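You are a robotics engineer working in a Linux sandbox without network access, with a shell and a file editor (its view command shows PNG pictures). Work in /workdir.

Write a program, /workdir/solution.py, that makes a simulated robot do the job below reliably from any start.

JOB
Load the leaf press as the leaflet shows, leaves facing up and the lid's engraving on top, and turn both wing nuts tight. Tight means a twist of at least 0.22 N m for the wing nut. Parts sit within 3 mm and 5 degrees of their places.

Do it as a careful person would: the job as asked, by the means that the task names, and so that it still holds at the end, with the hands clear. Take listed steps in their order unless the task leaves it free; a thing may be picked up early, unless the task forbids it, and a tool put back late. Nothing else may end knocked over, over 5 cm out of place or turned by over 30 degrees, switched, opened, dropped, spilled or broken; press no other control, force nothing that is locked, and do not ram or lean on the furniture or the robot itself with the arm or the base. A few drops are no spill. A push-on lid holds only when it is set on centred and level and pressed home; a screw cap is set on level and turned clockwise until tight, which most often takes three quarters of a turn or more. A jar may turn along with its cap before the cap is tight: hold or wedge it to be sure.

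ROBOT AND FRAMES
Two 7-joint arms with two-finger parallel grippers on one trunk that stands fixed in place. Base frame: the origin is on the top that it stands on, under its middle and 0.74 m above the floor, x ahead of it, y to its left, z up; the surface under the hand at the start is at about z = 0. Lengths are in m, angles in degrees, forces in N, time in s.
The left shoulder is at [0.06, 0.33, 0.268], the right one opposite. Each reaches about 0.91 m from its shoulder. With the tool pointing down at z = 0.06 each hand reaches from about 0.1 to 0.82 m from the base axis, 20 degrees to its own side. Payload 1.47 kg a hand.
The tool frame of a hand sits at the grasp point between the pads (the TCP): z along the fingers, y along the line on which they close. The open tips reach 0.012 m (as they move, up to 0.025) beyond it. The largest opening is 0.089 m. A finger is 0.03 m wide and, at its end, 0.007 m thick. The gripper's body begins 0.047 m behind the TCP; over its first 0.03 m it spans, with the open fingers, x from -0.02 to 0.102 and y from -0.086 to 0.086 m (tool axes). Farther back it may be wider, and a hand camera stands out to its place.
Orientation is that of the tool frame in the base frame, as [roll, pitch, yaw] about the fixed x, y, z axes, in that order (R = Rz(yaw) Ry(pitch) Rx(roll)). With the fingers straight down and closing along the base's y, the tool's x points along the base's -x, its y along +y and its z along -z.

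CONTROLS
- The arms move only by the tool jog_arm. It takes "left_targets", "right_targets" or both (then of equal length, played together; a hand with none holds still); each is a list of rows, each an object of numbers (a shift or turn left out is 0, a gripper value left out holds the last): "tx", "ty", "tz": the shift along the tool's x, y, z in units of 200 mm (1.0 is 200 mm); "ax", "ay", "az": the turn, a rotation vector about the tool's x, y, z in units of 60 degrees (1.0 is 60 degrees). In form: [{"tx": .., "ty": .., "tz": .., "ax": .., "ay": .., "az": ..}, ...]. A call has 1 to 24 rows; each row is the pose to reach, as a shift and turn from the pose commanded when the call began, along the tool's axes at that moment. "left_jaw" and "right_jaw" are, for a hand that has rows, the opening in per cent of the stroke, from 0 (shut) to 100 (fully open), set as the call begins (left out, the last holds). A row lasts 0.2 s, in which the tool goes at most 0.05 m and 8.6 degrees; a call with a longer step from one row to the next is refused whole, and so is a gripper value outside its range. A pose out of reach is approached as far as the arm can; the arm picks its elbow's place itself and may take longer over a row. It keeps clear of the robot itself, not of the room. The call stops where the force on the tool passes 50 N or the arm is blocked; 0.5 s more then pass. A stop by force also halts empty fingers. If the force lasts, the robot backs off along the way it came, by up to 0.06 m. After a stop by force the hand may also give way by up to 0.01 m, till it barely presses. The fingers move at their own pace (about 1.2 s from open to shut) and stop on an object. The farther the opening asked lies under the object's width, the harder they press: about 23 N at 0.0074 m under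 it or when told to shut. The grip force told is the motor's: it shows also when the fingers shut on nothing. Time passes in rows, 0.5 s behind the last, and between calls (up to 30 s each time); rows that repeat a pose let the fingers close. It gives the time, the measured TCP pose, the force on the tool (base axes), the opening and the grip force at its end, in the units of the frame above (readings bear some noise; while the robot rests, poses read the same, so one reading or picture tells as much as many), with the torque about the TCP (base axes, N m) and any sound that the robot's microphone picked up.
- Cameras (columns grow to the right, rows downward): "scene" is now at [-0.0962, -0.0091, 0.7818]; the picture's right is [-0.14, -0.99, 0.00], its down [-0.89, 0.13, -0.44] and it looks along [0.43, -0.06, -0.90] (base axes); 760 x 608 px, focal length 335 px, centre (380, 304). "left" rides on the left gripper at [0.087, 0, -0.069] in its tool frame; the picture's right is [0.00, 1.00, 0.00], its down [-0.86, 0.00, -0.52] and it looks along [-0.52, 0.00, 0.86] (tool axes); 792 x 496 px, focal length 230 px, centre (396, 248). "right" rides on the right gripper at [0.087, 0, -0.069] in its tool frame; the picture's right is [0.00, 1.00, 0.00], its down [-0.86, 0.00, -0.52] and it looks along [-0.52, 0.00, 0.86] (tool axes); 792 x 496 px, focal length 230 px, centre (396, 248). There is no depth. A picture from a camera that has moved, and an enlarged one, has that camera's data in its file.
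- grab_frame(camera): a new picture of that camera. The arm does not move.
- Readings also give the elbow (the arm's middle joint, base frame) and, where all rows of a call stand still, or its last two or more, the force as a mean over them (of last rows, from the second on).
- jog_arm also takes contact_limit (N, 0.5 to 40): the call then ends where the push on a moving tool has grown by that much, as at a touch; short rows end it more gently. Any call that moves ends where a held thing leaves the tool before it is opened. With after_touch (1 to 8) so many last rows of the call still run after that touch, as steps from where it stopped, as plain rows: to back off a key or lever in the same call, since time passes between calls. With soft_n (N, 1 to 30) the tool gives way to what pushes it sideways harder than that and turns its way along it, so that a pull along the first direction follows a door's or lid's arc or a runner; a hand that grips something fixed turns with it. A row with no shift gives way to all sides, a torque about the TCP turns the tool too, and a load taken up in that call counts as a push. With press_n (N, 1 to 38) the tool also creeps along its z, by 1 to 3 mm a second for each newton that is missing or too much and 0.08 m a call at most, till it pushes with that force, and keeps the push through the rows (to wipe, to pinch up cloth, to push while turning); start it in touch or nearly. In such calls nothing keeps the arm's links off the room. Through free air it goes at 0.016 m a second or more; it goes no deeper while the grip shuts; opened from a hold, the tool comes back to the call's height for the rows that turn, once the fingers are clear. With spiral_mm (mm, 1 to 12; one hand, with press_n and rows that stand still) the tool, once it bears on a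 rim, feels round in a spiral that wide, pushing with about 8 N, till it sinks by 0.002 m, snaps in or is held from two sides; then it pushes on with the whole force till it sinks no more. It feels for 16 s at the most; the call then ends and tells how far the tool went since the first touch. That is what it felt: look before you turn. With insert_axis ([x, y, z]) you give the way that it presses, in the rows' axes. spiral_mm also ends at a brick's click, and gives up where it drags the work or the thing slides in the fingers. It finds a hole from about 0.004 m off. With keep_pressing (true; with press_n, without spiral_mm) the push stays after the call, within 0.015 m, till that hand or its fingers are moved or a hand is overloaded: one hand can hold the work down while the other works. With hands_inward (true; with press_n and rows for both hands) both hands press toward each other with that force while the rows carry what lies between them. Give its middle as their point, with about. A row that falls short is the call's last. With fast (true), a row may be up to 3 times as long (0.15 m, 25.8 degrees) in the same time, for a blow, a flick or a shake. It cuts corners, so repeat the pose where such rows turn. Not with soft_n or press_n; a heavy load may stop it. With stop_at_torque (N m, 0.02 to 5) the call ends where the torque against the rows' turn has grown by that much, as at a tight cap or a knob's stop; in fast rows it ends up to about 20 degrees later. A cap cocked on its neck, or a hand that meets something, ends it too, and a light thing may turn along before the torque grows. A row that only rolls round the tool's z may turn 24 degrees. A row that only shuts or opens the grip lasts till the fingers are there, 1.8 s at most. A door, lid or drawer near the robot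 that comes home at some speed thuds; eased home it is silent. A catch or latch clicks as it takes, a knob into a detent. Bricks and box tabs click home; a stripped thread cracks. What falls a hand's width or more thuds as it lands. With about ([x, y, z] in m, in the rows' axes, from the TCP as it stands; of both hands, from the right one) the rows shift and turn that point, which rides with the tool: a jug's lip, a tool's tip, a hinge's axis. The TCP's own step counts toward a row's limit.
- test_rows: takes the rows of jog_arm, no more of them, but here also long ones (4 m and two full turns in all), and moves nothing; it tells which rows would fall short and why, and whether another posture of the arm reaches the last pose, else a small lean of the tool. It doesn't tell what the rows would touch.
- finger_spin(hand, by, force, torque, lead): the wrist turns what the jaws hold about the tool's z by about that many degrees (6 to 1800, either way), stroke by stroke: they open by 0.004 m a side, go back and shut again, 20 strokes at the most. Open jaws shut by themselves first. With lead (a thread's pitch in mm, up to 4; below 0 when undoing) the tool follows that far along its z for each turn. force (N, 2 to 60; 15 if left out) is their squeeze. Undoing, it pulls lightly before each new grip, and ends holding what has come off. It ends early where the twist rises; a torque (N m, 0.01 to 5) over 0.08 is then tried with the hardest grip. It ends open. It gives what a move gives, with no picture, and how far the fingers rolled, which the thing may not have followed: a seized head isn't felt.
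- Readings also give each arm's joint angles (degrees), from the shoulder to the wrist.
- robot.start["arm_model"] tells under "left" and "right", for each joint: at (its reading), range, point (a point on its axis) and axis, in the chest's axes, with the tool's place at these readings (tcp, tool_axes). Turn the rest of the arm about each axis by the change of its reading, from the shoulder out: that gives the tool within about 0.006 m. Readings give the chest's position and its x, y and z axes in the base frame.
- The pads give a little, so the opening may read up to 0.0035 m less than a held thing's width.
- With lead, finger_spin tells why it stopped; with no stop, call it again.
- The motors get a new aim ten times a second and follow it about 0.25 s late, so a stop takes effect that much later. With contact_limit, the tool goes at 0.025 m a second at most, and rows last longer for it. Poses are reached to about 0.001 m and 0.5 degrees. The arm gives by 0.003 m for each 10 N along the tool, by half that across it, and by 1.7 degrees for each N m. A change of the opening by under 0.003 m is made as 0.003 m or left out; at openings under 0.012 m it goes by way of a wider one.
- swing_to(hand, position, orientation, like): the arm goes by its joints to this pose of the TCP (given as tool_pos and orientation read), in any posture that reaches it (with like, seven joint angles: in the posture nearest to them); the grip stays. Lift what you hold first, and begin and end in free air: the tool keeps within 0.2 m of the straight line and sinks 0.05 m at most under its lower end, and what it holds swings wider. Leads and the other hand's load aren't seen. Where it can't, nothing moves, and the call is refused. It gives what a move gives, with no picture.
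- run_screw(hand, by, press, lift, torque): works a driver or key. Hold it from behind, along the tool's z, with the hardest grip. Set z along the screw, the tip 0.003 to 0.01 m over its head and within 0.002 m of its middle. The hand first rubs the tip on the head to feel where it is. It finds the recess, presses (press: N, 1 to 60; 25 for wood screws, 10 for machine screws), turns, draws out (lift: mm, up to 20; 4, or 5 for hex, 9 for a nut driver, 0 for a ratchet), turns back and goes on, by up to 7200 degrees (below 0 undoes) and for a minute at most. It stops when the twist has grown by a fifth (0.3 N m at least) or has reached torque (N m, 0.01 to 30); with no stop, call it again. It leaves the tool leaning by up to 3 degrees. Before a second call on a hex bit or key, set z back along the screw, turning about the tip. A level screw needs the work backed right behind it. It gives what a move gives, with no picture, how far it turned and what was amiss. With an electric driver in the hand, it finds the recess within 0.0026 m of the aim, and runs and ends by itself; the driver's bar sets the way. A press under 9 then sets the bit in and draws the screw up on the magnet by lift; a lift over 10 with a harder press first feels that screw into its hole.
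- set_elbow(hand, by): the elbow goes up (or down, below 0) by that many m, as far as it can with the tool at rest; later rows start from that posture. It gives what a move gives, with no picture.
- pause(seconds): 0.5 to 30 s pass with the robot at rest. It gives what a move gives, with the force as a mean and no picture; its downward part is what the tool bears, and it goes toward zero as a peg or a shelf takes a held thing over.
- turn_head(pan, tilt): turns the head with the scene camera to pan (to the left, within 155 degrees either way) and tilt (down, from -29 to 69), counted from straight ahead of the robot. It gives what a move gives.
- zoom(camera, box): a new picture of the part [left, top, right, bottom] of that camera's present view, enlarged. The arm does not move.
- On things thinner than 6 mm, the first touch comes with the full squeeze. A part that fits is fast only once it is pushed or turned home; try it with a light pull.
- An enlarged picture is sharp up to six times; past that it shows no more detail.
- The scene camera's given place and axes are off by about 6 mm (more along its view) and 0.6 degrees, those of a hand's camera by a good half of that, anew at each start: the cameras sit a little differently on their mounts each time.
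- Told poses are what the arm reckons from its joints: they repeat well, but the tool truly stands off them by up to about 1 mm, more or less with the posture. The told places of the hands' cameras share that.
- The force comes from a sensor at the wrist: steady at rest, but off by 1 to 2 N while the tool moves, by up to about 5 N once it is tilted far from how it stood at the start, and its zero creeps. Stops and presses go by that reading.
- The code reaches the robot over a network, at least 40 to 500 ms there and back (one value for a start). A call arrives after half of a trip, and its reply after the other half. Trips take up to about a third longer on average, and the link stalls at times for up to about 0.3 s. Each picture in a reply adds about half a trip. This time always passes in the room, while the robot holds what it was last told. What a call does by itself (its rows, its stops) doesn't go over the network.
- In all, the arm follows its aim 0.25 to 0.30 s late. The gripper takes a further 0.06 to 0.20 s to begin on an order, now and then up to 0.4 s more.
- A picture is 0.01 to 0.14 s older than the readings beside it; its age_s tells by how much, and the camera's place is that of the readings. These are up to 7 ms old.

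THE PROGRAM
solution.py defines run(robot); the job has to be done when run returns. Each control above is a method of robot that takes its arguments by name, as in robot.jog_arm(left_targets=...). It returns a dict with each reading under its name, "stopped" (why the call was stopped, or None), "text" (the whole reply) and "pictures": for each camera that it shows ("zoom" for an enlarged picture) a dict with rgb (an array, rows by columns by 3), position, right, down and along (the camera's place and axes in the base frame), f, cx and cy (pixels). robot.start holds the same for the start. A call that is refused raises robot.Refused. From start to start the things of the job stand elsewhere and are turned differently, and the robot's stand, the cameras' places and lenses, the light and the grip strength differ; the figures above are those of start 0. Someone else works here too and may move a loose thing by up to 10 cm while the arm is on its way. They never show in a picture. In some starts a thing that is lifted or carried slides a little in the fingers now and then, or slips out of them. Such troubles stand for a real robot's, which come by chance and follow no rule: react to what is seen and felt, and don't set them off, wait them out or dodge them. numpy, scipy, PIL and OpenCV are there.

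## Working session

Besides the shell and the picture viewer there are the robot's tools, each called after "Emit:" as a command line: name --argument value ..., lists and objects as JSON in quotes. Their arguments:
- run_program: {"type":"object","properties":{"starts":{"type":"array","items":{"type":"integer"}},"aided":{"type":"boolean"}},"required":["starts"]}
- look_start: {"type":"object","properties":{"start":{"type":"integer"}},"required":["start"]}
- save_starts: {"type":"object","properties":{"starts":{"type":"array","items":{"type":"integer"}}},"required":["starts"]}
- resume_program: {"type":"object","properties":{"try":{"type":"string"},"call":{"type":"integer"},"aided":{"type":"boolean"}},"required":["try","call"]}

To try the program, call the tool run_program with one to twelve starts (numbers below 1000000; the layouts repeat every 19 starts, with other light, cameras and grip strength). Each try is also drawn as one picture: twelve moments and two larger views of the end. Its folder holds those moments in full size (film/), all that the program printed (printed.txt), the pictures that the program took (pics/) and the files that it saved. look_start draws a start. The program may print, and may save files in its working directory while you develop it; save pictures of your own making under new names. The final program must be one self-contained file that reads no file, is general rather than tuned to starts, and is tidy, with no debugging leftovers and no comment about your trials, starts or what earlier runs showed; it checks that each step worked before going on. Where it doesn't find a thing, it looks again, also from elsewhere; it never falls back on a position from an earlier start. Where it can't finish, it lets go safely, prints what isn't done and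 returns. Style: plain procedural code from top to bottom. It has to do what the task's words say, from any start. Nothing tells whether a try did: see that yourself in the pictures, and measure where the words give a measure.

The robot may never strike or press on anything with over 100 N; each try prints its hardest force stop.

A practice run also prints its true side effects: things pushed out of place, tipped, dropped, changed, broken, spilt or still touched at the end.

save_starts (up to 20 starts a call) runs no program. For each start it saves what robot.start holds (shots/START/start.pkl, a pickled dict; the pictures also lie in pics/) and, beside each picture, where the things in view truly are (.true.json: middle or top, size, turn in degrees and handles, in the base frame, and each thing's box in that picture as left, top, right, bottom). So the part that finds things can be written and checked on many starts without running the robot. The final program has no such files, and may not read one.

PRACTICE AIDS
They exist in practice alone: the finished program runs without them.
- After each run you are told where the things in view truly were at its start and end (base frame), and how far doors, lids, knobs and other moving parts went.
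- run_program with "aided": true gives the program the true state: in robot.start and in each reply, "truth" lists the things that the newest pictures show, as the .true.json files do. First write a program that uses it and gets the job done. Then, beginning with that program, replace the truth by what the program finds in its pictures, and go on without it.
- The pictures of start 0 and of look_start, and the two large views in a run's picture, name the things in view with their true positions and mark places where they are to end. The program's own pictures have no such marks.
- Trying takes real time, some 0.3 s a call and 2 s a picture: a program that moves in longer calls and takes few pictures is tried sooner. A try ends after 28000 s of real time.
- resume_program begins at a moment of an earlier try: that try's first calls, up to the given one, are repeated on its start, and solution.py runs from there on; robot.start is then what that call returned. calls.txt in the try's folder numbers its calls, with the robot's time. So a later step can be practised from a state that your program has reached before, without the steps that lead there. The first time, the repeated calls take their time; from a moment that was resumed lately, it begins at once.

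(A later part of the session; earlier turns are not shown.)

```bash
cd /workdir/my/parts; cat g_move.py h_stock.py
```

```text
# ---------------------------------------------------------------- moving the arms

class Trouble(Exception):
    """A step didn't work out."""


def control(name, **arguments):
    try:
        reply = getattr(state["robot"], name)(**arguments)
    except state["robot"].Refused as refusal:
        raise Trouble(f"{name} was refused: {refusal}") from None
    state.update((key, value) for key, value in reply.items() if key.startswith(tuple(SIDE)))
    return reply


def pointing_down(at, yaw, tilt=0, roll=0):
    """A tool pose. Its camera side faces away from the yaw's direction, and a tilt raises that side."""
    return {"at": np.array(at, float), "axes": turn("z", yaw) @ turn("y", 180 + tilt) @ turn("x", roll)}


def yaw_of(pose):
    return heading(pose["axes"][:, 1]) - 90


def offset(pose, shift):
    return dict(pose, at=pose["at"] + shift)


def backed_off(pose, distance):
    return offset(pose, -distance * pose["axes"][:, 2])


def from_shoulder(hand, at):
    """Distance and bearing of a place from the hand's shoulder, seen from above."""
    way = at[:2] - SHOULDER[hand]
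    return np.hypot(*way), heading(way)


def wrist_angle(hand, pose):
    """About where the arm's last joint stands at a pose, in the usual posture."""
    return SIDE[hand] * wrap(yaw_of(pose) - from_shoulder(hand, pose["at"])[1] - 180)


def path(hand, goals, stride=0.04, angle=7.5):
    """Poses through the goals. The wrist turns the way that its joint allows; near the shoulder the way curves round it."""
    start, wrist, poses = tool(hand), state[hand + "_joint angles"][6], []
    for goal in goals:
        ends = np.array([[*from_shoulder(hand, pose["at"]), pose["at"][2]] for pose in (start, goal)])
        spin = wrap(yaw_of(goal) - yaw_of(start))
        wrist += SIDE[hand] * (spin - ends[1, 1] + ends[0, 1])
        if abs(wrist) > 180:
            spin, wrist = spin - SIDE[hand] * np.sign(wrist) * 360, wrap(wrist)
        lean = Rotation.from_matrix(start["axes"].T @ turn("z", -spin) @ goal["axes"]).as_rotvec()
        curved = ends[:, 0].min() < 0.3
        length = np.linalg.norm((ends[1] - ends[0]) * [1, np.radians(ends[:, 0].max()), 1] if curved else goal["at"] - start["at"])
        if length < 0.001 and abs(spin) + np.degrees(np.linalg.norm(lean)) < 0.5 and goal is not goals[-1]:
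            continue
        rolls = length < 0.002 and np.linalg.norm(lean) < 0.01 and goal["axes"][2, 2] < -0.9998
        count = int(max(length / stride, np.hypot(spin, np.degrees(np.linalg.norm(lean))) / (max(angle, 18) if rolls else angle))) + 1
        for part in np.arange(1, count + 1) / count:
            radius, bearing, height = ends[0] + part * (ends[1] - ends[0])
            at = np.r_[SHOULDER[hand], height] + turn("z", bearing)[:, 0] * radius if curved else start["at"] + part * (goal["at"] - start["at"])
            poses.append({"at": at, "axes": turn("z", part * spin) @ start["axes"] @ Rotation.from_rotvec(part * lean).as_matrix()})
        start = goal
    return poses


def rows(hand, poses):
    start, last, result = tool(hand), np.zeros(3), []
    for pose in poses:
        spin = Rotation.from_matrix(start["axes"].T @ pose["axes"]).as_rotvec(degrees=True)
        last = min(spin, spin * (1 - 360 / max(np.linalg.norm(spin), 1)), key=lambda way: np.linalg.norm(way - last))
        result.append(dict(zip(("tx", "ty", "tz", "ax", "ay", "az"), np.r_[to_local(start, pose["at"]) / 0.2, last / 60].tolist())))
    return {hand + "_targets": result}


def jog(hand, poses, opening=None, **options):
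    """Plays the poses as rows and tells why they were stopped, if they were."""
    if opening is not None:
        options[hand + "_jaw"] = float(np.clip(100 * opening / FULL_OPENING, 0, 100))
    return control("jog_arm", **rows(hand, poses), **options)["stopped"]


def reachable(hand, goals):
    poses = path(hand, goals, 0.2, 45)
    return len(poses) <= 24 and "every row is in reach" in control("test_rows", **rows(hand, poses))["text"]


def move(hand, goals, opening=None):
    for way in (goals, goals[-1:]):
        poses = path(hand, way) + goals[-1:] * 2
        for part in np.array_split(poses, (len(poses) + 23) // 24):
            stop = jog(hand, part, opening)
            if stop:
                raise Trouble(f"the {hand} arm was stopped: {stop}")
        if np.linalg.norm(tool(hand)["at"] - goals[-1]["at"]) < 0.004:
            return
    raise Trouble(f"the {hand} arm fell short")


def route(hand, goal, height=CARRY_HEIGHT, start=None):
    """Goals that lead up, across and down to a pose. Wide turns are made well short of the leaflet."""
    start = start or tool(hand)
    above = [offset(pose, UP * max(height - pose["at"][2], 0)) for pose in (start, goal)]
    turning = abs(wrap(yaw_of(goal) - yaw_of(start))) > 25
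    drawn_back = [offset(pose, [min(state["turning_line"] - pose["at"][0], 0), 0, 0]) for pose in above] if turning else []
    return [above[0], *drawn_back, above[1], goal]


def travel(hand, goal, opening=None, height=CARRY_HEIGHT):
    goals = route(hand, goal, height)
    if goals[0]["at"][2] > tool(hand)["at"][2] + 0.003:
        move(hand, goals[:1])
    move(hand, goals[1:], opening)


def align(hand, pose, tolerance=0.00035):
    """Corrects the small error with which a pose is reached."""
    for _ in range(5):
        here = tool(hand)
        if np.hypot(*(here["at"] - pose["at"])[:2]) < tolerance and abs(wrap(yaw_of(here) - yaw_of(pose))) < 600 * tolerance:
            return
        jog(hand, path(hand, [pose]) + [pose] * 4)


def feel(hand, shift, limit, stride=0.001):
    """Moves straight on by shift, in short rows, till the push grows by limit. Tells whether it touched."""
    start = tool(hand)
    count = min(int(np.linalg.norm(shift) / stride) + 1, 24)
    return bool(jog(hand, [offset(start, shift * part / count) for part in range(1, count + 1)], contact_limit=limit))


def set_jaws(hand, opening):
    jog(hand, [tool(hand)], opening)
    return state[hand + "_opening"]


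def park(hand):
    """Takes the hand aside, high up, and puts the arm into its usual posture."""
    pose = pointing_down([0.3, 0.42, 0.34] if hand == "left" else [0.2, -0.68, 0.34], 90 * SIDE[hand])
    if np.linalg.norm(tool(hand)["at"] - pose["at"]) < 0.01:
        return
    travel(hand, pose, height=0.15)
    like = [-SIDE[hand] * from_shoulder(hand, pose["at"])[1], -10, 0, 130, 0, 60, wrist_angle(hand, pose)]
    control("swing_to", hand=hand, position=pose["at"].tolist(), like=[float(angle) for angle in like],
            orientation=Rotation.from_matrix(pose["axes"]).as_euler("xyz", degrees=True).tolist())


def other_than(hand):
    return "left" if hand == "right" else "right"


def use(hand):
    park(other_than(hand))
    return hand


def hands_for(at):
    """The hands that may reach a place, the better one first. Close to its shoulder an arm is cramped."""
    distance = {hand: from_shoulder(hand, at)[0] for hand in SIDE}
    hands = sorted(SIDE, key=lambda hand: distance[hand] if distance[hand] > 0.2 else 0.7)
    return hands[:1] + [hand for hand in hands[1:] if distance[hand] < 0.76]


# ---------------------------------------------------------------- room for the gripper

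def fingertip(opening):
    """How far the fingertips reach beyond the TCP at an opening."""
    return np.interp(opening, [0, 0.013, 0.022, 0.036, 0.053, 0.071, 0.089], [0.0243, 0.0252, 0.0253, 0.0245, 0.0223, 0.0185, 0.0125])


def floor_height(points):
    on_board = np.all(np.abs(to_local(state["board"], points)[..., :2]) < (BOARD_WIDTH / 2, BOARD_LENGTH / 2), -1)
    return on_board * BOARD_TOP


def riser_places():
    return from_local(state["board"], [(x, y, RISER_TOP - BOARD_TOP) for x in (-0.098, 0, 0.098) for y in (-0.212, 0.212)])


def bolt_tips(press):
    return from_local(press, [(end * BOLT_SPACING / 2, 0, BOLT_HEIGHT - THICK["base"]) for end in (-1, 1)])


def top_points(thing):
    """Points on what a thing shows from above. A plate's or washer's place is the middle of its top face."""
    if thing["kind"] == "nut":
        return from_local(thing, NUT[:, :3])
    if thing["kind"] == "washer":
        spots = grid(np.zeros(3), WASHER_SIZE / 2, WASHER_SIZE / 8).reshape(-1, 3)
        return from_local(thing, spots[np.linalg.norm(spots, axis=1) <= WASHER_SIZE / 2])
    points = from_local(thing, grid(np.zeros(3), (LENGTH / 2, WIDTH / 2), 0.0045).reshape(-1, 3))
    if thing["kind"] == "base":
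        return np.r_[points + UP * state["stack"], grid(np.zeros(3), 0.003, 0.003).reshape(-1, 3) + bolt_tips(thing)[0],
                     grid(np.zeros(3), 0.003, 0.003).reshape(-1, 3) + bolt_tips(thing)[1]]
    return points


def obstacles(near, without=None):
    """Points on all that stands about a place: things, risers, pegs, the leaflet, the robot's feet and the floor."""
    board, leaflet = state["board"], state["leaflet"]
    parts = [top_points(thing) for thing in state["things"] if thing is not without]
    bar = grid(np.zeros(3), (0.02, 0.005), 0.005).reshape(-1, 3) @ board["axes"].T
    parts += [place + bar + end * board["axes"][:, 1] for place in riser_places() for end in (-0.045, 0.045)]
    parts += [grid(from_local(board, [-0.095, y, 0.009]), 0.005, 0.005).reshape(-1, 3) for y in (-0.026, 0.026)]
    parts.append(from_local(leaflet, [(0.364 * z, y, z) for z in np.arange(0, 0.27, 0.008) for y in np.arange(-0.5, 0.7, 0.01)]))
    parts += [np.r_[foot, z] + turn("z", angle)[:, 0] * radius for foot, radius, z in
              ((SHOULDER["left"], 0.045, 0.3), (SHOULDER["right"], 0.045, 0.3), ((0, 0), 0.03, 0.7)) for angle in range(0, 360, 15)]
    for floor in (grid(near * [1, 1, 0], 0.06, 0.002).reshape(-1, 3), grid(near * [1, 1, 0], 0.16, 0.02).reshape(-1, 3)):
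        parts.append(floor + np.outer(floor_height(floor), UP))
    points = np.vstack(parts)
    return points[np.hypot(*(points - near)[:, :2].T) < 0.3]


def room(pose, points, opening, width=0.0, margin=0.002):
    """How much farther the gripper could go along its z (below 0: it is too deep) while closing from opening to width."""
    x, y, z = to_local(pose, points).T
    y, tip = np.abs(y), fingertip(width)
    boxes = [(-0.015, 0.015, width / 2, opening / 2 + thick, tip - rise) for thick, rise in ((0.007, 0), (0.011, 0.018), (0.016, 0.042), (0.03, 0.052))]
    boxes += [(-0.025, 0.025, 0, opening / 2 + 0.04, -0.044), (-0.04, 0.105, 0, 0.05, -0.044), (-0.055, 0.125, 0, 0.055, -0.075)]
    return min(np.min(z[(x > back - margin) & (x < front + margin) & (y > inner - margin) & (y < outer + margin)], initial=1) - end
               for back, front, inner, outer, end in boxes)


# ---------------------------------------------------------------- looking

def photo(hand, box=None):
    """A picture from a hand's camera, or of a part of its view, once the arm has settled."""
    if state.get("settled") != (hand, state[hand + "_joint angles"]):
        control("pause", seconds=0.8)
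        state["settled"] = (hand, state[hand + "_joint angles"])
    reply = control("grab_frame", camera=hand) if box is None else control("zoom", camera=hand, box=[float(edge) for edge in box])
    return make_view(hand, *reply["pictures"].values())


def view_from(hand, pose):
    """What the hand's camera would be at a pose of the tool."""
    axes, f, centre = state["lens"][hand]
    return {"hand": hand, "f": f, "centre": centre, "told_at": from_local(pose, state["camera"][hand]), "told_axes": pose["axes"] @ axes}


def close_up(hand, point, half):
    """An enlarged picture of the level square that reaches half (m) to either side of a point."""
    view = view_from(hand, tool(hand))
    corners, centre = project(view, grid(point, half, half).reshape(-1, 3)), view["centre"]
    size = centre * np.clip(np.max(np.ptp(corners, axis=0) / centre) / 2, 1 / 6, 1)
    middle = np.clip((corners.min(0) + corners.max(0)) / 2, size, 2 * centre - size)
    return photo(hand, np.r_[middle - size, middle + size])


def shows(view, points):
    """Whether all the points lie in the picture and clear of the fingers."""
    right, down = (project(view, points) - view["centre"]).T
    return np.abs(right).max() < view["centre"][0] and -view["centre"][1] < down.min() and down.max() < 0.15 * view["f"]


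def with_eye_at(hand, eye, yaw):
    pose = pointing_down(eye, yaw)
    return offset(pose, -pose["axes"] @ state["camera"][hand])


def go_to_first(hand, poses, opening=None):
    """Travels to the first of these poses that is clear and in reach."""
    tried = 0
    for pose in poses:
        if from_shoulder(hand, pose["at"])[0] > 0.22 and room(pose, obstacles(pose["at"]), FULL_OPENING, margin=0.01) > 0.015:
            if reachable(hand, route(hand, pose)):
                return travel(hand, pose, opening)
            tried += 1
            if tried > 25:
                break
    raise Trouble(f"the {hand} hand can't get where it would look from")


def look_down_on(hand, point, height, behind=0.0, avoid=(), yaws=range(0, 360, 30), whole=None):
    """Brings the camera as nearly over a point as it can, or so far past it, away from the places to avoid and with the whole in view."""
    options, yaw_now = [], yaw_of(tool(hand))
    for yaw in yaws:
        for shift in grid(np.zeros(3), 0.5 * height, height / 8).reshape(-1, 3):
            eye = point + UP * height + shift - behind * turn("z", yaw)[:, 0]
            pose = with_eye_at(hand, eye, yaw)
            ahead = (point - eye) @ pose["axes"][:, 0] / height
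            if -0.55 < ahead < 0.06 and all(np.linalg.norm(eye - other) > 0.36 * height for other in avoid):
                cut_off = whole is not None and not shows(view_from(hand, pose), whole)
                options.append((np.linalg.norm(shift) + 0.0002 * (abs(wrist_angle(hand, pose)) + abs(wrap(yaw - yaw_now))) + cut_off, pose))
    go_to_first(hand, [pose for _, pose in sorted(options, key=lambda option: option[0])])


# ---------------------------------------------------------------- where things are

def loose(kind):
    return [thing for thing in state["things"] if thing["kind"] == kind]


def forget(thing):
    state["things"] = [other for other in state["things"] if other is not thing]


def lost(thing):
    forget(thing)
    return Trouble(f"the {thing['kind']} isn't where it was")


def level(at, axes):
    return {"at": np.array(at, float), "axes": turn("z", heading(axes[:, 0]))}


def lean_of(thing):
    return np.degrees(np.arccos(np.clip(thing["axes"][2, 2], -1, 1)))


def stack_top():
    return offset(loose("base")[0], UP * state["stack"])


def gap_to(plate, point):
    """How far a point lies outside a plate, seen from above."""
    return np.linalg.norm(np.maximum(np.abs(to_local(level(plate["at"], plate["axes"]), point)[:2]) - (LENGTH / 2, WIDTH / 2), 0))


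def overviews():
    """Views of the whole table, from one place after another."""
    middle = state["board"]["at"][1] if "board" in state else -0.15
    for hand, x, y, z, yaw in (("right", 0.42, -0.04, 0.46, 180), ("left", 0.42, 0.12, 0.46, 180),
                               ("right", 0.27, 0.0, 0.42, -90), ("left", 0.24, 0.08, 0.42, 90), ("right", 0.36, -0.15, 0.42, 180)):
        pose = with_eye_at(use(hand), [x, middle + y, z], yaw)
        if reachable(hand, route(hand, pose)):
            travel(hand, pose, FULL_OPENING)
            views = [photo(hand)]
            width, height = 2 * views[0]["centre"]
            boxes = [np.array([left, top, left + 0.38, top + 0.38]) * [width, height, width, height] for left in (0.13, 0.49) for top in (0, 0.24)]
            yield views + [photo(hand, box) for box in boxes]


def find_leaflet(views):
    """The line along which the leaflet stands: the nearest long white edge beyond the board."""
    best = (0.3, level(state["board"]["at"] * [1, 1, 0] + [0.17, 0, 0], np.eye(3)))
    for yaw in np.arange(-6, 6.1, 0.5):
        frame = level(state["board"]["at"] * [1, 1, 0] + [0.21, 0, 0], turn("z", yaw))
        points = from_local(frame, grid(np.zeros(3), (0.055, 0.12), 0.001))
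        white = colour_masks(top_view(views, points))["plain"].mean(1)
        for index in range(10, len(white) - 6):
            score = white[index:index + 6].mean() - white[index - 10:index - 1].mean() - 0.004 * index
            if score > best[0]:
                best = (score, dict(frame, at=points[index, points.shape[1] // 2]))
    return best[1]


def on_ground(views, place):
    """Whether mostly board or wood lies round a place, short of the leaflet and off the robot's feet."""
    masks = colour_masks(top_view(views, grid(place, 0.034, 0.002)))
    ground = np.maximum(masks["teal"], 2 * masks["wood"]) > 0.5
    feet = [np.hypot(*(place[:2] - foot)) for foot in (*SHOULDER.values(), (0, 0))]
    return ground.mean() > 0.42 and min(feet) > 0.085 and to_local(state["leaflet"], place)[0] < -0.005


def sightings(views, kind):
    """What may be a thing of this kind in views of the whole table, the likeliest first."""
    middle, half = state["board"]["at"] * [1, 1, 0] - [0.035, 0, 0], (0.24, 0.44)
    on_lid = [stack_top()] if state["top"] == "lid" and loose("base") else []
    if kind == "nut":
        found = find_nut_spots(views, middle + 0.012 * UP, half)
        found += [spot for lid in on_lid for spot in find_nut_spots(views, lid["at"] + 0.008 * UP, 0.1)
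                  if gap_to(lid, spot["at"]) == 0 and np.linalg.norm(spot["at"] - lid["at"]) < 0.055]
        return sorted((spot for spot in found if on_ground(views, spot["at"])), key=lambda spot: -spot["score"])[:6]
    if kind == "washer":
        found = find_washers(views, middle + 0.02 * UP, half)
        found += [spot for lid in on_lid for spot in find_washers(views, lid["at"] + WASHER_THICK * UP, 0.1) if gap_to(lid, spot["at"]) == 0]
        return sorted((spot for spot in found if spot["score"] > 0.55 and on_ground(views, spot["at"])), key=lambda spot: -spot["score"])
    found = []
    for height in (0.022, 0.06):
        if height not in views[0]:
            views[0][height] = find_plates(views, middle + height * UP, half)
        found += [plate for plate in views[0][height] if plate["kind"] == (state["top"] if kind == "base" else kind)
                  and to_local(state["leaflet"], plate["at"])[0] < 0]
    return [dict(plate, kind=kind) for plate in sorted(found, key=lambda plate: -plate["score"])]


def is_known(thing, eye):
    """Whether a sighting is only another look at something already noted."""
    def seen_at(point):
        return eye + (point - eye) * (thing["at"][2] - eye[2]) / (point[2] - eye[2])

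    for other in state["things"]:
        distance = np.linalg.norm(seen_at(other["at"]) - thing["at"])
        if other["kind"] == thing["kind"] and distance < 0.02:
            return True
        if thing["kind"] in ("nut", "washer"):
            if other["kind"] == "washer" and distance < 0.017:
                return True
            if other["kind"] == "base" and min(np.linalg.norm(seen_at(tip - drop * UP) - thing["at"])
                                               for tip in bolt_tips(other) for drop in (0, 0.01, 0.02, 0.03)) < 0.017:
                return True
    return False


def take_stock():
    """Looks over the table till every part that is still needed has been found."""
    def missing():
        return [kind for kind in dict.fromkeys(state["needed"]) if len(loose(kind)) < state["needed"].count(kind)]

    if not missing():
        return
    for views in overviews():
        state["board"] = find_board(views) or state["board"]
        if "seen" not in state["leaflet"]:
            state["leaflet"] = dict(find_leaflet(views), seen=True)
        for kind in missing():
            for thing in sightings(views, kind):
                if kind in missing() and not is_known(thing, camera(views[0])["at"]):
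                    state["things"].append(thing)
                    try:
                        if kind in ("base", "nut"):
                            examine(use(hands_for(thing["at"])[0]), thing)
                    except Trouble:
                        forget(thing)
        if not missing():
            return
    raise Trouble("can't find: " + ", ".join(missing()))


def examine(hand, thing):
    """Measures a thing's pose from close by. A thing that isn't there is forgotten."""
    {"base": examine_press, "washer": examine_washer, "nut": examine_nut}.get(thing["kind"], examine_plate)(hand, thing)


def fit_plate(view, found, heights):
    """The exact pose of a plate found in a view, or None. Lying level at one of the heights is likelier than leaning."""
    shape, eye, reaches = outline(LENGTH, WIDTH), camera(view)["at"], (0.009, 0.005, 0.003, 0.0015)

    def merit(plate):
        return plate["support"] + min(support(view, plate, shape[shape[:, 0] * end > 0], 0.0015) for end in (-1, 1))

    guesses = [dict(found, at=eye + (found["at"] - eye) * (height - eye[2]) / (found["at"][2] - eye[2])) for height in heights]
    best = max((fit_level([view], guess, shape, reaches) for guess in guesses), key=merit)
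    free = fit_outline([view], found, shape, reaches, (0.02, 0.02, 0.015, 0.1, 0.1, 0.2))
    if (lean_of(free) > 2.5 or abs(free["at"][2] - best["at"][2]) > 0.003) and merit(free) > max(merit(best) + 0.2, 1.0):
        best = free
    state["dbg"] = merit(best)
    return {"at": best["at"], "axes": best["axes"]} if merit(best) > 0.75 else None


def plate_in_view(hand, plate, kind, heights, yaws=range(0, 360, 30)):
    """Looks at the place of a plate, from a second side if its edges are unclear, and returns its pose, or None."""
    whole, eyes = from_local(plate, [(x, y, 0) for x in (-0.108, 0.108) for y in (-0.04, 0.04)]), []
    for _ in range(2):
        look_down_on(hand, plate["at"], 0.23, 0.05, eyes, yaws, whole)
        view = close_up(hand, plate["at"], 0.13)
        found = [seen for seen in find_plates([view], plate["at"], 0.16) if seen["kind"] == kind and np.linalg.norm(seen["at"] - plate["at"]) < 0.045]
        fitted = found and fit_plate(view, found[0], heights)
        if fitted or not found:
            return fitted or None
        eyes.append(camera(view)["at"])
    return None


def examine_plate(hand, plate):
    found = plate_in_view(hand, plate, plate["kind"], THICK[plate["kind"]] + np.array([0, BOARD_TOP, RISER_TOP]))
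    if found is None:
        raise lost(plate)
    plate.update(found)


def examine_press(hand, press):
    """Finds the press by the outline of its top plate, and exactly by the tips of its free bolts."""
    heights, on_board = THICK["base"] + state["stack"] + np.array([0, BOARD_TOP]), floor_height(press["at"]) > 0
    yaws = [90 * SIDE[hand] + change for change in (0, -45, 45)] if on_board else range(0, 360, 30)
    top = plate_in_view(hand, dict(press, at=np.r_[press["at"][:2], heights[int(on_board)]]), state["top"], heights, yaws)
    if top is None:
        raise lost(press)
    if top["axes"][1, 0] < 0:
        top["axes"] = top["axes"] @ turn("z", 180)
    press.update(at=top["at"] - state["stack"] * top["axes"][:, 2], axes=top["axes"], seen_by=hand)
    tips = bolt_tips(press)
    found = {end: find_bolt(close_up(hand, tips[end], 0.012), tips[end], 0.005) for end in (0, 1) if end not in state["nuts_on"]}
    seen = [end for end, tip in found.items() if tip is not None]
    if len(seen) < min(len(found), 1):
        raise lost(press)
    if len(seen) == 2:
        if abs(np.linalg.norm(found[1] - found[0]) - BOLT_SPACING) > 0.003:
            raise lost(press)
        press["axes"] = turn("z", heading(found[1] - found[0]) - heading(tips[1] - tips[0])) @ press["axes"]
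    if seen:
        press["at"] = press["at"] + np.mean([found[end] - bolt_tips(press)[end] for end in seen], 0)


def washer_in_view(hand, place):
    """Looks straight down at a place and returns the pose of the washer there, or None."""
    look_down_on(hand, place, 0.17)
    views = [close_up(hand, place, 0.03)]
    found = [washer for washer in find_washers(views, place, 0.03) if washer["score"] > 0.45]
    if not found:
        return None
    rim = np.array([(WASHER_SIZE / 2 * x, WASHER_SIZE / 2 * y, 0, x, y, 0) for x, y, _ in (turn("z", angle)[:, 0] for angle in range(0, 360, 6))])
    found = fit_level(views, found[0], rim, (0.0015, 0.0008))
    return {"at": found["at"], "axes": np.eye(3)}


def examine_washer(hand, washer):
    pegs = from_local(state["board"], [(-0.095, y, 0.009) for y in (-0.026, 0.026)])
    on_peg = np.hypot(*(pegs - washer["at"])[:, :2].T).min() < 0.012
    floor = stack_top()["at"][2] if washer["at"][2] > 0.045 else pegs[0, 2] if on_peg else floor_height(washer["at"])
    found = washer_in_view(hand, np.r_[washer["at"][:2], floor + WASHER_THICK])
    if found is None:
        raise lost(washer)
    washer.update(found)


def examine_nut(hand, nut):
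    """Looks at a nut's place from three sides."""
    floors = floor_height(grid(nut["at"], 0.022, 0.022)) if nut["at"][2] < 0.045 else stack_top()["at"][2:]
    place, views = np.r_[nut["at"][:2], floors.mean() + 0.007], []
    for _ in range(3):
        look_down_on(hand, place, 0.25, avoid=[camera(view)["at"] for view in views])
        views.append(close_up(hand, place, 0.04))
    found = fit_nut(views, place, (floors.min(), floors.max()))
    taken = any(np.linalg.norm(other["at"] - found["at"]) < 0.012 for other in state["things"] if other is not nut)
    if taken or found["score"] < (48 if lean_of(found) < 30 else 76):
        raise lost(nut)
    nut.update(found)


def prepare(hand):
    """Balances the colours of a hand's camera and finds how it sits, from the plates on that hand's side."""
    for eye in ((0.42, -0.19, 0.46), (0.42, -0.05, 0.46), (0.4, -0.3, 0.46)):
        pose = with_eye_at(use(hand), np.add(eye, (0, 0.15 if hand == "left" else 0, 0)), 180)
        if not reachable(hand, route(hand, pose)):
            continue
        travel(hand, pose, FULL_OPENING)
        view = photo(hand)
        balance_colours(view)
        board = find_board([view])
        if board is None:
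            continue
        state.update(board=board, turning_line=board["at"][0] + 0.03, leaflet=level(board["at"] * [1, 1, 0] + [0.17, 0, 0], np.eye(3)))
        places = riser_places()[(SIDE[hand] + 1) // 2::2]
        plates = [dict(plate, at=np.r_[plate["at"][:2], RISER_TOP + THICK[plate["kind"]]])
                  for plate in find_plates([view], places[1] + 0.006 * UP, (0.17, 0.14))
                  if plate["kind"] != "base" and np.hypot(*(places - plate["at"])[:, :2].T).min() < 0.02]
        if len(plates) < 2:
            continue
        views = []
        for x, y, z, yaw in ((0.03, 0, 0.26, 180), (0.05, -0.1, 0.26, 90), (0.03, 0.07, 0.26, 25),
                             (0.03, -0.02, 0.14, 25), (0.07, 0.05, 0.14, 90), (0.03, -0.08, 0.14, 180)):
            travel(hand, pointing_down(np.r_[places[1, :2] + [x, y * SIDE[hand]], z], yaw * SIDE[hand]))
            views.append(photo(hand))
        if calibrate(views, plates) > 0.3:
            return
    raise Trouble(f"can't find the board and its plates with the {hand} camera")
```

```bash
cd /workdir/my/parts; cat i_handle.py
```

```text
# ---------------------------------------------------------------- picking up and setting down

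def first_in_reach(hand, options, tries=30):
    """The first option whose poses, one after the other, the arm can reach from where it is."""
    for option in options[:tries]:
        goals = []
        for pose in option["poses"]:
            goals += route(hand, pose, start=goals[-1] if goals else None)
        if reachable(hand, goals):
            return option
    return None


def by_cost(options):
    return sorted(options, key=lambda option: option["cost"])


def descend(hand, pose):
    """Comes down to just short of a pose, watching for a touch, and lines up there."""
    if jog(hand, path(hand, [backed_off(pose, 0.03), backed_off(pose, 0.006)]), contact_limit=6):
        raise Trouble(f"the {hand} hand met something on its way down")
    align(hand, backed_off(pose, 0.006), 0.001)


def hover_over(pose):
    above = backed_off(pose, 0.03)
    return offset(above, UP * max(CARRY_HEIGHT - above["at"][2], 0))


def pick(hand, thing, grip):
    """Takes a thing. A grip tells the pose, the opening before, the width expected, the squeeze and whether the floor is close."""
    pose, way = grip["poses"][0], grip["poses"][0]["axes"][:, 2]
    travel(hand, hover_over(pose), grip["opening"])
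    if thing["kind"] in THICK:
        top = offset(thing, UP * state["stack"] * (thing["kind"] == "base"))
        view, shape = photo(hand), outline(LENGTH, WIDTH)
        shape = shape[to_local(pose, from_local(top, shape[:, :3]))[:, 0] > 0]
        if support(view, fit_outline([view], top, shape, (0.003,), (0.002, 0.002, 0.001, 0.01, 0.01, 0.02)), shape, 0.002) < 0.3:
            raise Trouble(f"the {thing['kind']} has moved")
    descend(hand, pose)
    growth = fingertip(max(grip["squeeze"], 0.02)) - fingertip(grip["opening"])
    depth = (pose["at"] - tool(hand)["at"]) @ way
    if feel(hand, way * (depth + (growth + 0.002 if grip["on_floor"] else 0)), 3):
        short = (pose["at"] - tool(hand)["at"]) @ way
        if short > 0.002:
            raise Trouble(f"a finger came down on the {thing['kind']} or beside it")
        jog(hand, [backed_off(tool(hand), growth + 0.0008)] * 4)
    state["held"] = {"hand": hand, "thing": thing, "back": tool(hand), "opening": grip["opening"]}
    width = set_jaws(hand, grip["squeeze"])
    if not grip["least"] < width < grip["width"] + 0.003 or not still_held():
        set_jaws(hand, grip["opening"])
        state["held"] = None
        raise Trouble(f"the fingers missed the {thing['kind']}")
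    pose = tool(hand)
    state["held"].update(at=to_local(pose, thing["at"]) * [1, 0, 1], axes=pose["axes"].T @ thing["axes"])


def still_held():
    hand = state["held"]["hand"]
    return state[hand + "_gripper_force"] > 1 and state[hand + "_opening"] > 0.0015


def held_thing():
    """The held thing as it stands now."""
    held, pose = state["held"], tool(state["held"]["hand"])
    return dict(held["thing"], at=from_local(pose, held["at"]), axes=pose["axes"] @ held["axes"])


def tool_for(place):
    """The tool's pose that brings the held thing to a place."""
    axes = place["axes"] @ state["held"]["axes"].T
    return {"at": place["at"] - axes @ state["held"]["at"], "axes": axes}


def carry(hand, pose, height=CARRY_HEIGHT):
    travel(hand, pose, height=height)
    if not still_held():
        raise Trouble(f"the {state['held']['thing']['kind']} slipped out")


def release(hand):
    held = state["held"]
    held["thing"].update(held_thing())
    set_jaws(hand, held["opening"])
    state["held"] = None
    move(hand, [backed_off(tool(hand), 0.03) if lean_of(tool(hand)) > 135 else offset(tool(hand), 0.05 * UP)])


def set_down(hand, pose, height=CARRY_HEIGHT):
    """Carries the held thing over a place, lowers it till it touches and lets go."""
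    above = offset(pose, UP * max(height - pose["at"][2], 0.008))
    carry(hand, above, above["at"][2])
    if not jog(hand, path(hand, [offset(pose, 0.008 * UP)]), contact_limit=6):
        feel(hand, -0.014 * UP, 3)
    jog(hand, [offset(tool(hand), 0.0005 * UP)] * 2)
    release(hand)


def low_carry(hand, pose):
    """The least height at which the hand and what it holds pass over everything on the way to a pose."""
    start, thing = tool(hand), held_thing()
    load = to_local(start, top_points(thing))
    bottom = thing["at"][2] - THICK["base"] if thing["kind"] == "base" else top_points(thing)[:, 2].min()
    points = np.r_[obstacles(start["at"], state["held"]["thing"]), obstacles(pose["at"], state["held"]["thing"])]
    points = points[(points[:, 2] < 0.1) & (to_local(state["leaflet"], points)[:, 0] < 0)]
    height = max(start["at"][2], pose["at"][2]) + 0.005
    for step in path(hand, route(hand, pose, height), 0.01, 5):
        local = to_local(step, points)[:, :2]
        under = np.all((local > load[:, :2].min(0) - 0.008) & (local < load[:, :2].max(0) + 0.008), 1)
        height = max(height, start["at"][2] + np.max(points[under, 2], initial=0) - bottom + 0.005,
                     step["at"][2] - room(step, points, state["held"]["opening"], margin=0.008) + 0.005)
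    return height


def recover():
    """After a mishap: puts back what is still in the fingers, and gets the hands off the table."""
    held = state["held"]
    if held:
        try:
            if still_held():
                set_down(held["hand"], held["back"])
        except Trouble:
            if still_held():
                raise
    if state["held"]:
        forget(held["thing"])
        state["held"] = None
    for hand in SIDE:
        if tool(hand)["at"][2] < CARRY_HEIGHT - 0.005:
            set_jaws(hand, max(state[hand + "_opening"], 0.03))
            move(hand, [hover_over(tool(hand))])


def plate_grips(hand, plate):
    """Grips across a plate's width that leave room for the gripper and the plate's near end in view."""
    kind, points, options = plate["kind"], obstacles(plate["at"], plate), []
    depth = THICK[kind] + {"base": -0.003, "felt": 0.0}.get(kind, 0.002)
    for flip in (0, 180):
        for along in (0, -0.02, 0.02, -0.04, 0.04):
            for tilt in (0, 12, 24, 34):
                axes = plate["axes"] @ turn("z", flip) @ turn("y", 180 + tilt)
                tips = from_local(plate, [along, 0, 0.008 * np.sin(np.radians(tilt)) - depth])
                pose = backed_off({"at": tips, "axes": axes}, fingertip(WIDTH))
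                spare = room(pose, points, 0.068, WIDTH) - 0.0008
                pose = backed_off(pose, max(-spare, 0))
                end = max(to_local(pose, from_local(plate, [(-0.1, 0, -0.012), (0.1, 0, -0.012)])) - state["camera"][hand], key=lambda end: end[0])
                if depth + spare > 0.0035 and (kind == "base" or end[0] < 0.17 * end[2]):
                    options.append({"poses": [pose], "opening": 0.068, "width": WIDTH, "least": 0.044 if kind == "felt" else 0.05,
                                    "squeeze": 0.047 if kind == "felt" else 0.052, "on_floor": spare < 0.001,
                                    "cost": abs(along) / 0.02 + tilt / 10 + abs(wrist_angle(hand, pose)) / 150 - min(spare, 0) / 0.002})
    return by_cost(options)


def nut_grip(hand, nut, points, yaw, tilt, roll, shift):
    """The deepest grip on a nut with the tool turned so, or None if the nut wouldn't stay between the pads."""
    pose = pointing_down(nut["at"], yaw, tilt, roll)
    x, y, z = to_local(pose, top_points(nut)).T
    width = np.ptp(y)
    opening = width + 0.011
    pose["at"] = from_local(pose, [shift, (y.max() + y.min()) / 2, z.max() + 0.001 - fingertip(width)])
    spare = room(pose, points, opening, width - 0.002, 0.0015) - 0.0004
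    pose = backed_off(pose, max(-spare, 0))
    local = to_local(pose, top_points(nut))
    near = local[(np.abs(local[:, 0]) < 0.016) & (local[:, 2] < fingertip(width) + 0.002)]
    local = local[(np.abs(local[:, 0]) < 0.0135) & (local[:, 2] < fingertip(width) - 0.0018)]
    if len(local) < 30 or np.ptp(local[:, 1]) < max(0.9 * width, np.ptp(near[:, 1]) - 0.0008):
        return None
    sides = local[local[:, 1] > local[:, 1].max() - 0.0007], local[local[:, 1] < local[:, 1].min() + 0.0007]
    bite = min(fingertip(width) - side[:, 2].min() for side in sides)
    slant = np.degrees(np.arctan2(np.linalg.norm((sides[0][:, None] - sides[1])[..., ::2], axis=2).min(), np.ptp(local[:, 1])))
    if slant > 24:
        return None
    askew = np.degrees(np.arccos(np.abs(pose["axes"][:, 1] @ nut["axes"]).max()))
    rolls = 1.5 * (lean_of(nut) < 105) * abs(pose["axes"][:, 1] @ nut["axes"][:, 0])
    return {"poses": [pose], "opening": opening, "width": width + 0.002, "least": 0.0025, "squeeze": 0.0, "on_floor": spare < 0.002,
            "cost": slant / 16 + askew / 20 + rolls - min(bite, 0.005) / 0.002 + (abs(tilt) + abs(roll)) / 25 + abs(wrist_angle(hand, pose)) / 300}


def pinches(nut, points):
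    """Grips of the left hand on the wing tips of a nut that lies on them, with the camera on the wings' side."""
    yaw = heading(nut["axes"][:, 0]) + 90
    yaw += 180 * (turn("z", yaw)[:, 0] @ nut["axes"][:, 2] > 0)
    grips = [nut_grip("left", nut, points, yaw, 0, roll, shift) for shift in (0.0095, 0.007) for roll in (0, -12, 12)]
    return by_cost([dict(grip, least=0.031) for grip in grips if grip and grip["width"] > 0.033])


def tip_over(hand, nut):
    """With the fingertips astride its hub, tips a nut that would roll onto its wings. False if there is no room for that."""
    yaw, floor = heading(nut["axes"][:, 2]), top_points(nut)[:, 2].min()
    outward, points = turn("z", yaw)[:, 0], obstacles(nut["at"], nut)
    start = np.r_[nut["at"][:2], floor + 0.012 + fingertip(0.02)] + 0.0165 * outward
    stroke = 0.009 * (0.9 * outward - UP)
    poses = [pointing_down(start, yaw + flip) for flip in (180, 0)]
    option = first_in_reach(hand, [{"poses": [pose]} for pose in poses
                                   if min(room(pose, points, 0.02, 0.02), room(offset(pose, stroke), points, 0.02, 0.02)) > 0])
    if option is None:
        return False
    travel(hand, hover_over(option["poses"][0]), 0.02)
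    descend(hand, option["poses"][0])
    feel(hand, start - tool(hand)["at"], 3, 0.003)
    feel(hand, stroke, 3)
    move(hand, [hover_over(tool(hand))])
    return True


def move_nut(nut, keep_clear):
    """Lays a nut on a free spot of the board, turned so that it is easy to stand up from there."""
    points, span = obstacles(nut["at"], nut), heading(nut["axes"][:, 0])
    for hand in hands_for(nut["at"]):
        grips = [nut_grip(hand, nut, points, span + change, tilt, roll, shift) for change in range(0, 360, 15)
                 for tilt, roll in ((0, 0), (18, 0), (-10, 0), (0, 15), (0, -15), (30, 0)) for shift in (0, -0.005, 0.005, -0.009, 0.009)]
        grips = by_cost([dict(grip, cost=grip["cost"] + state["random"].uniform(0, 0.3)) for grip in grips if grip])
        grip = grips and first_in_reach(use(hand), grips, 60)
        if grip:
            break
    else:
        raise Trouble("neither hand can get at a wing nut")
    pick(hand, nut, grip)
    points = np.r_[obstacles(state["board"]["at"], nut), keep_clear]
    spots = from_local(state["board"], grid(np.zeros(3), (0.12, 0.2), 0.01).reshape(-1, 3))
    clear = KDTree(points[points[:, 2] > 0.012, :2]).query(spots[:, :2])[0]
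    rise, options = nut["at"][2] - top_points(nut)[:, 2].min(), []
    too_far = np.maximum(np.hypot(*(spots[:, :2] - SHOULDER["left"]).T) - 0.62, 0)
    for spot in spots[np.argsort(0.05 * np.linalg.norm(spots - state["board"]["at"], axis=1) + too_far - np.minimum(clear, 0.06))[:60:4]]:
        points = np.r_[obstacles(spot, nut), keep_clear]
        for wings in range(0, 360, 30):
            place = dict(nut, at=spot + rise * UP, axes=turn("z", wings - heading(nut["axes"][:, 2])) @ nut["axes"])
            pose = tool_for(place)
            if room(offset(pose, 0.009 * UP), points, grip["opening"], margin=0.006) > 0:
                later = room(pointing_down(spot + 0.03 * UP, wings + 180), points, 0.046, margin=0.01) > 0
                options.append({"poses": [pose], "cost": len(options) / 60 + abs(wrap(wings + 60)) / 180 + 2 * (not later)})
    option = first_in_reach(hand, by_cost(options))
    if option is None:
        raise Trouble("there is no room to lay a wing nut down")
    set_down(hand, option["poses"][0], low_carry(hand, option["poses"][0]))
```

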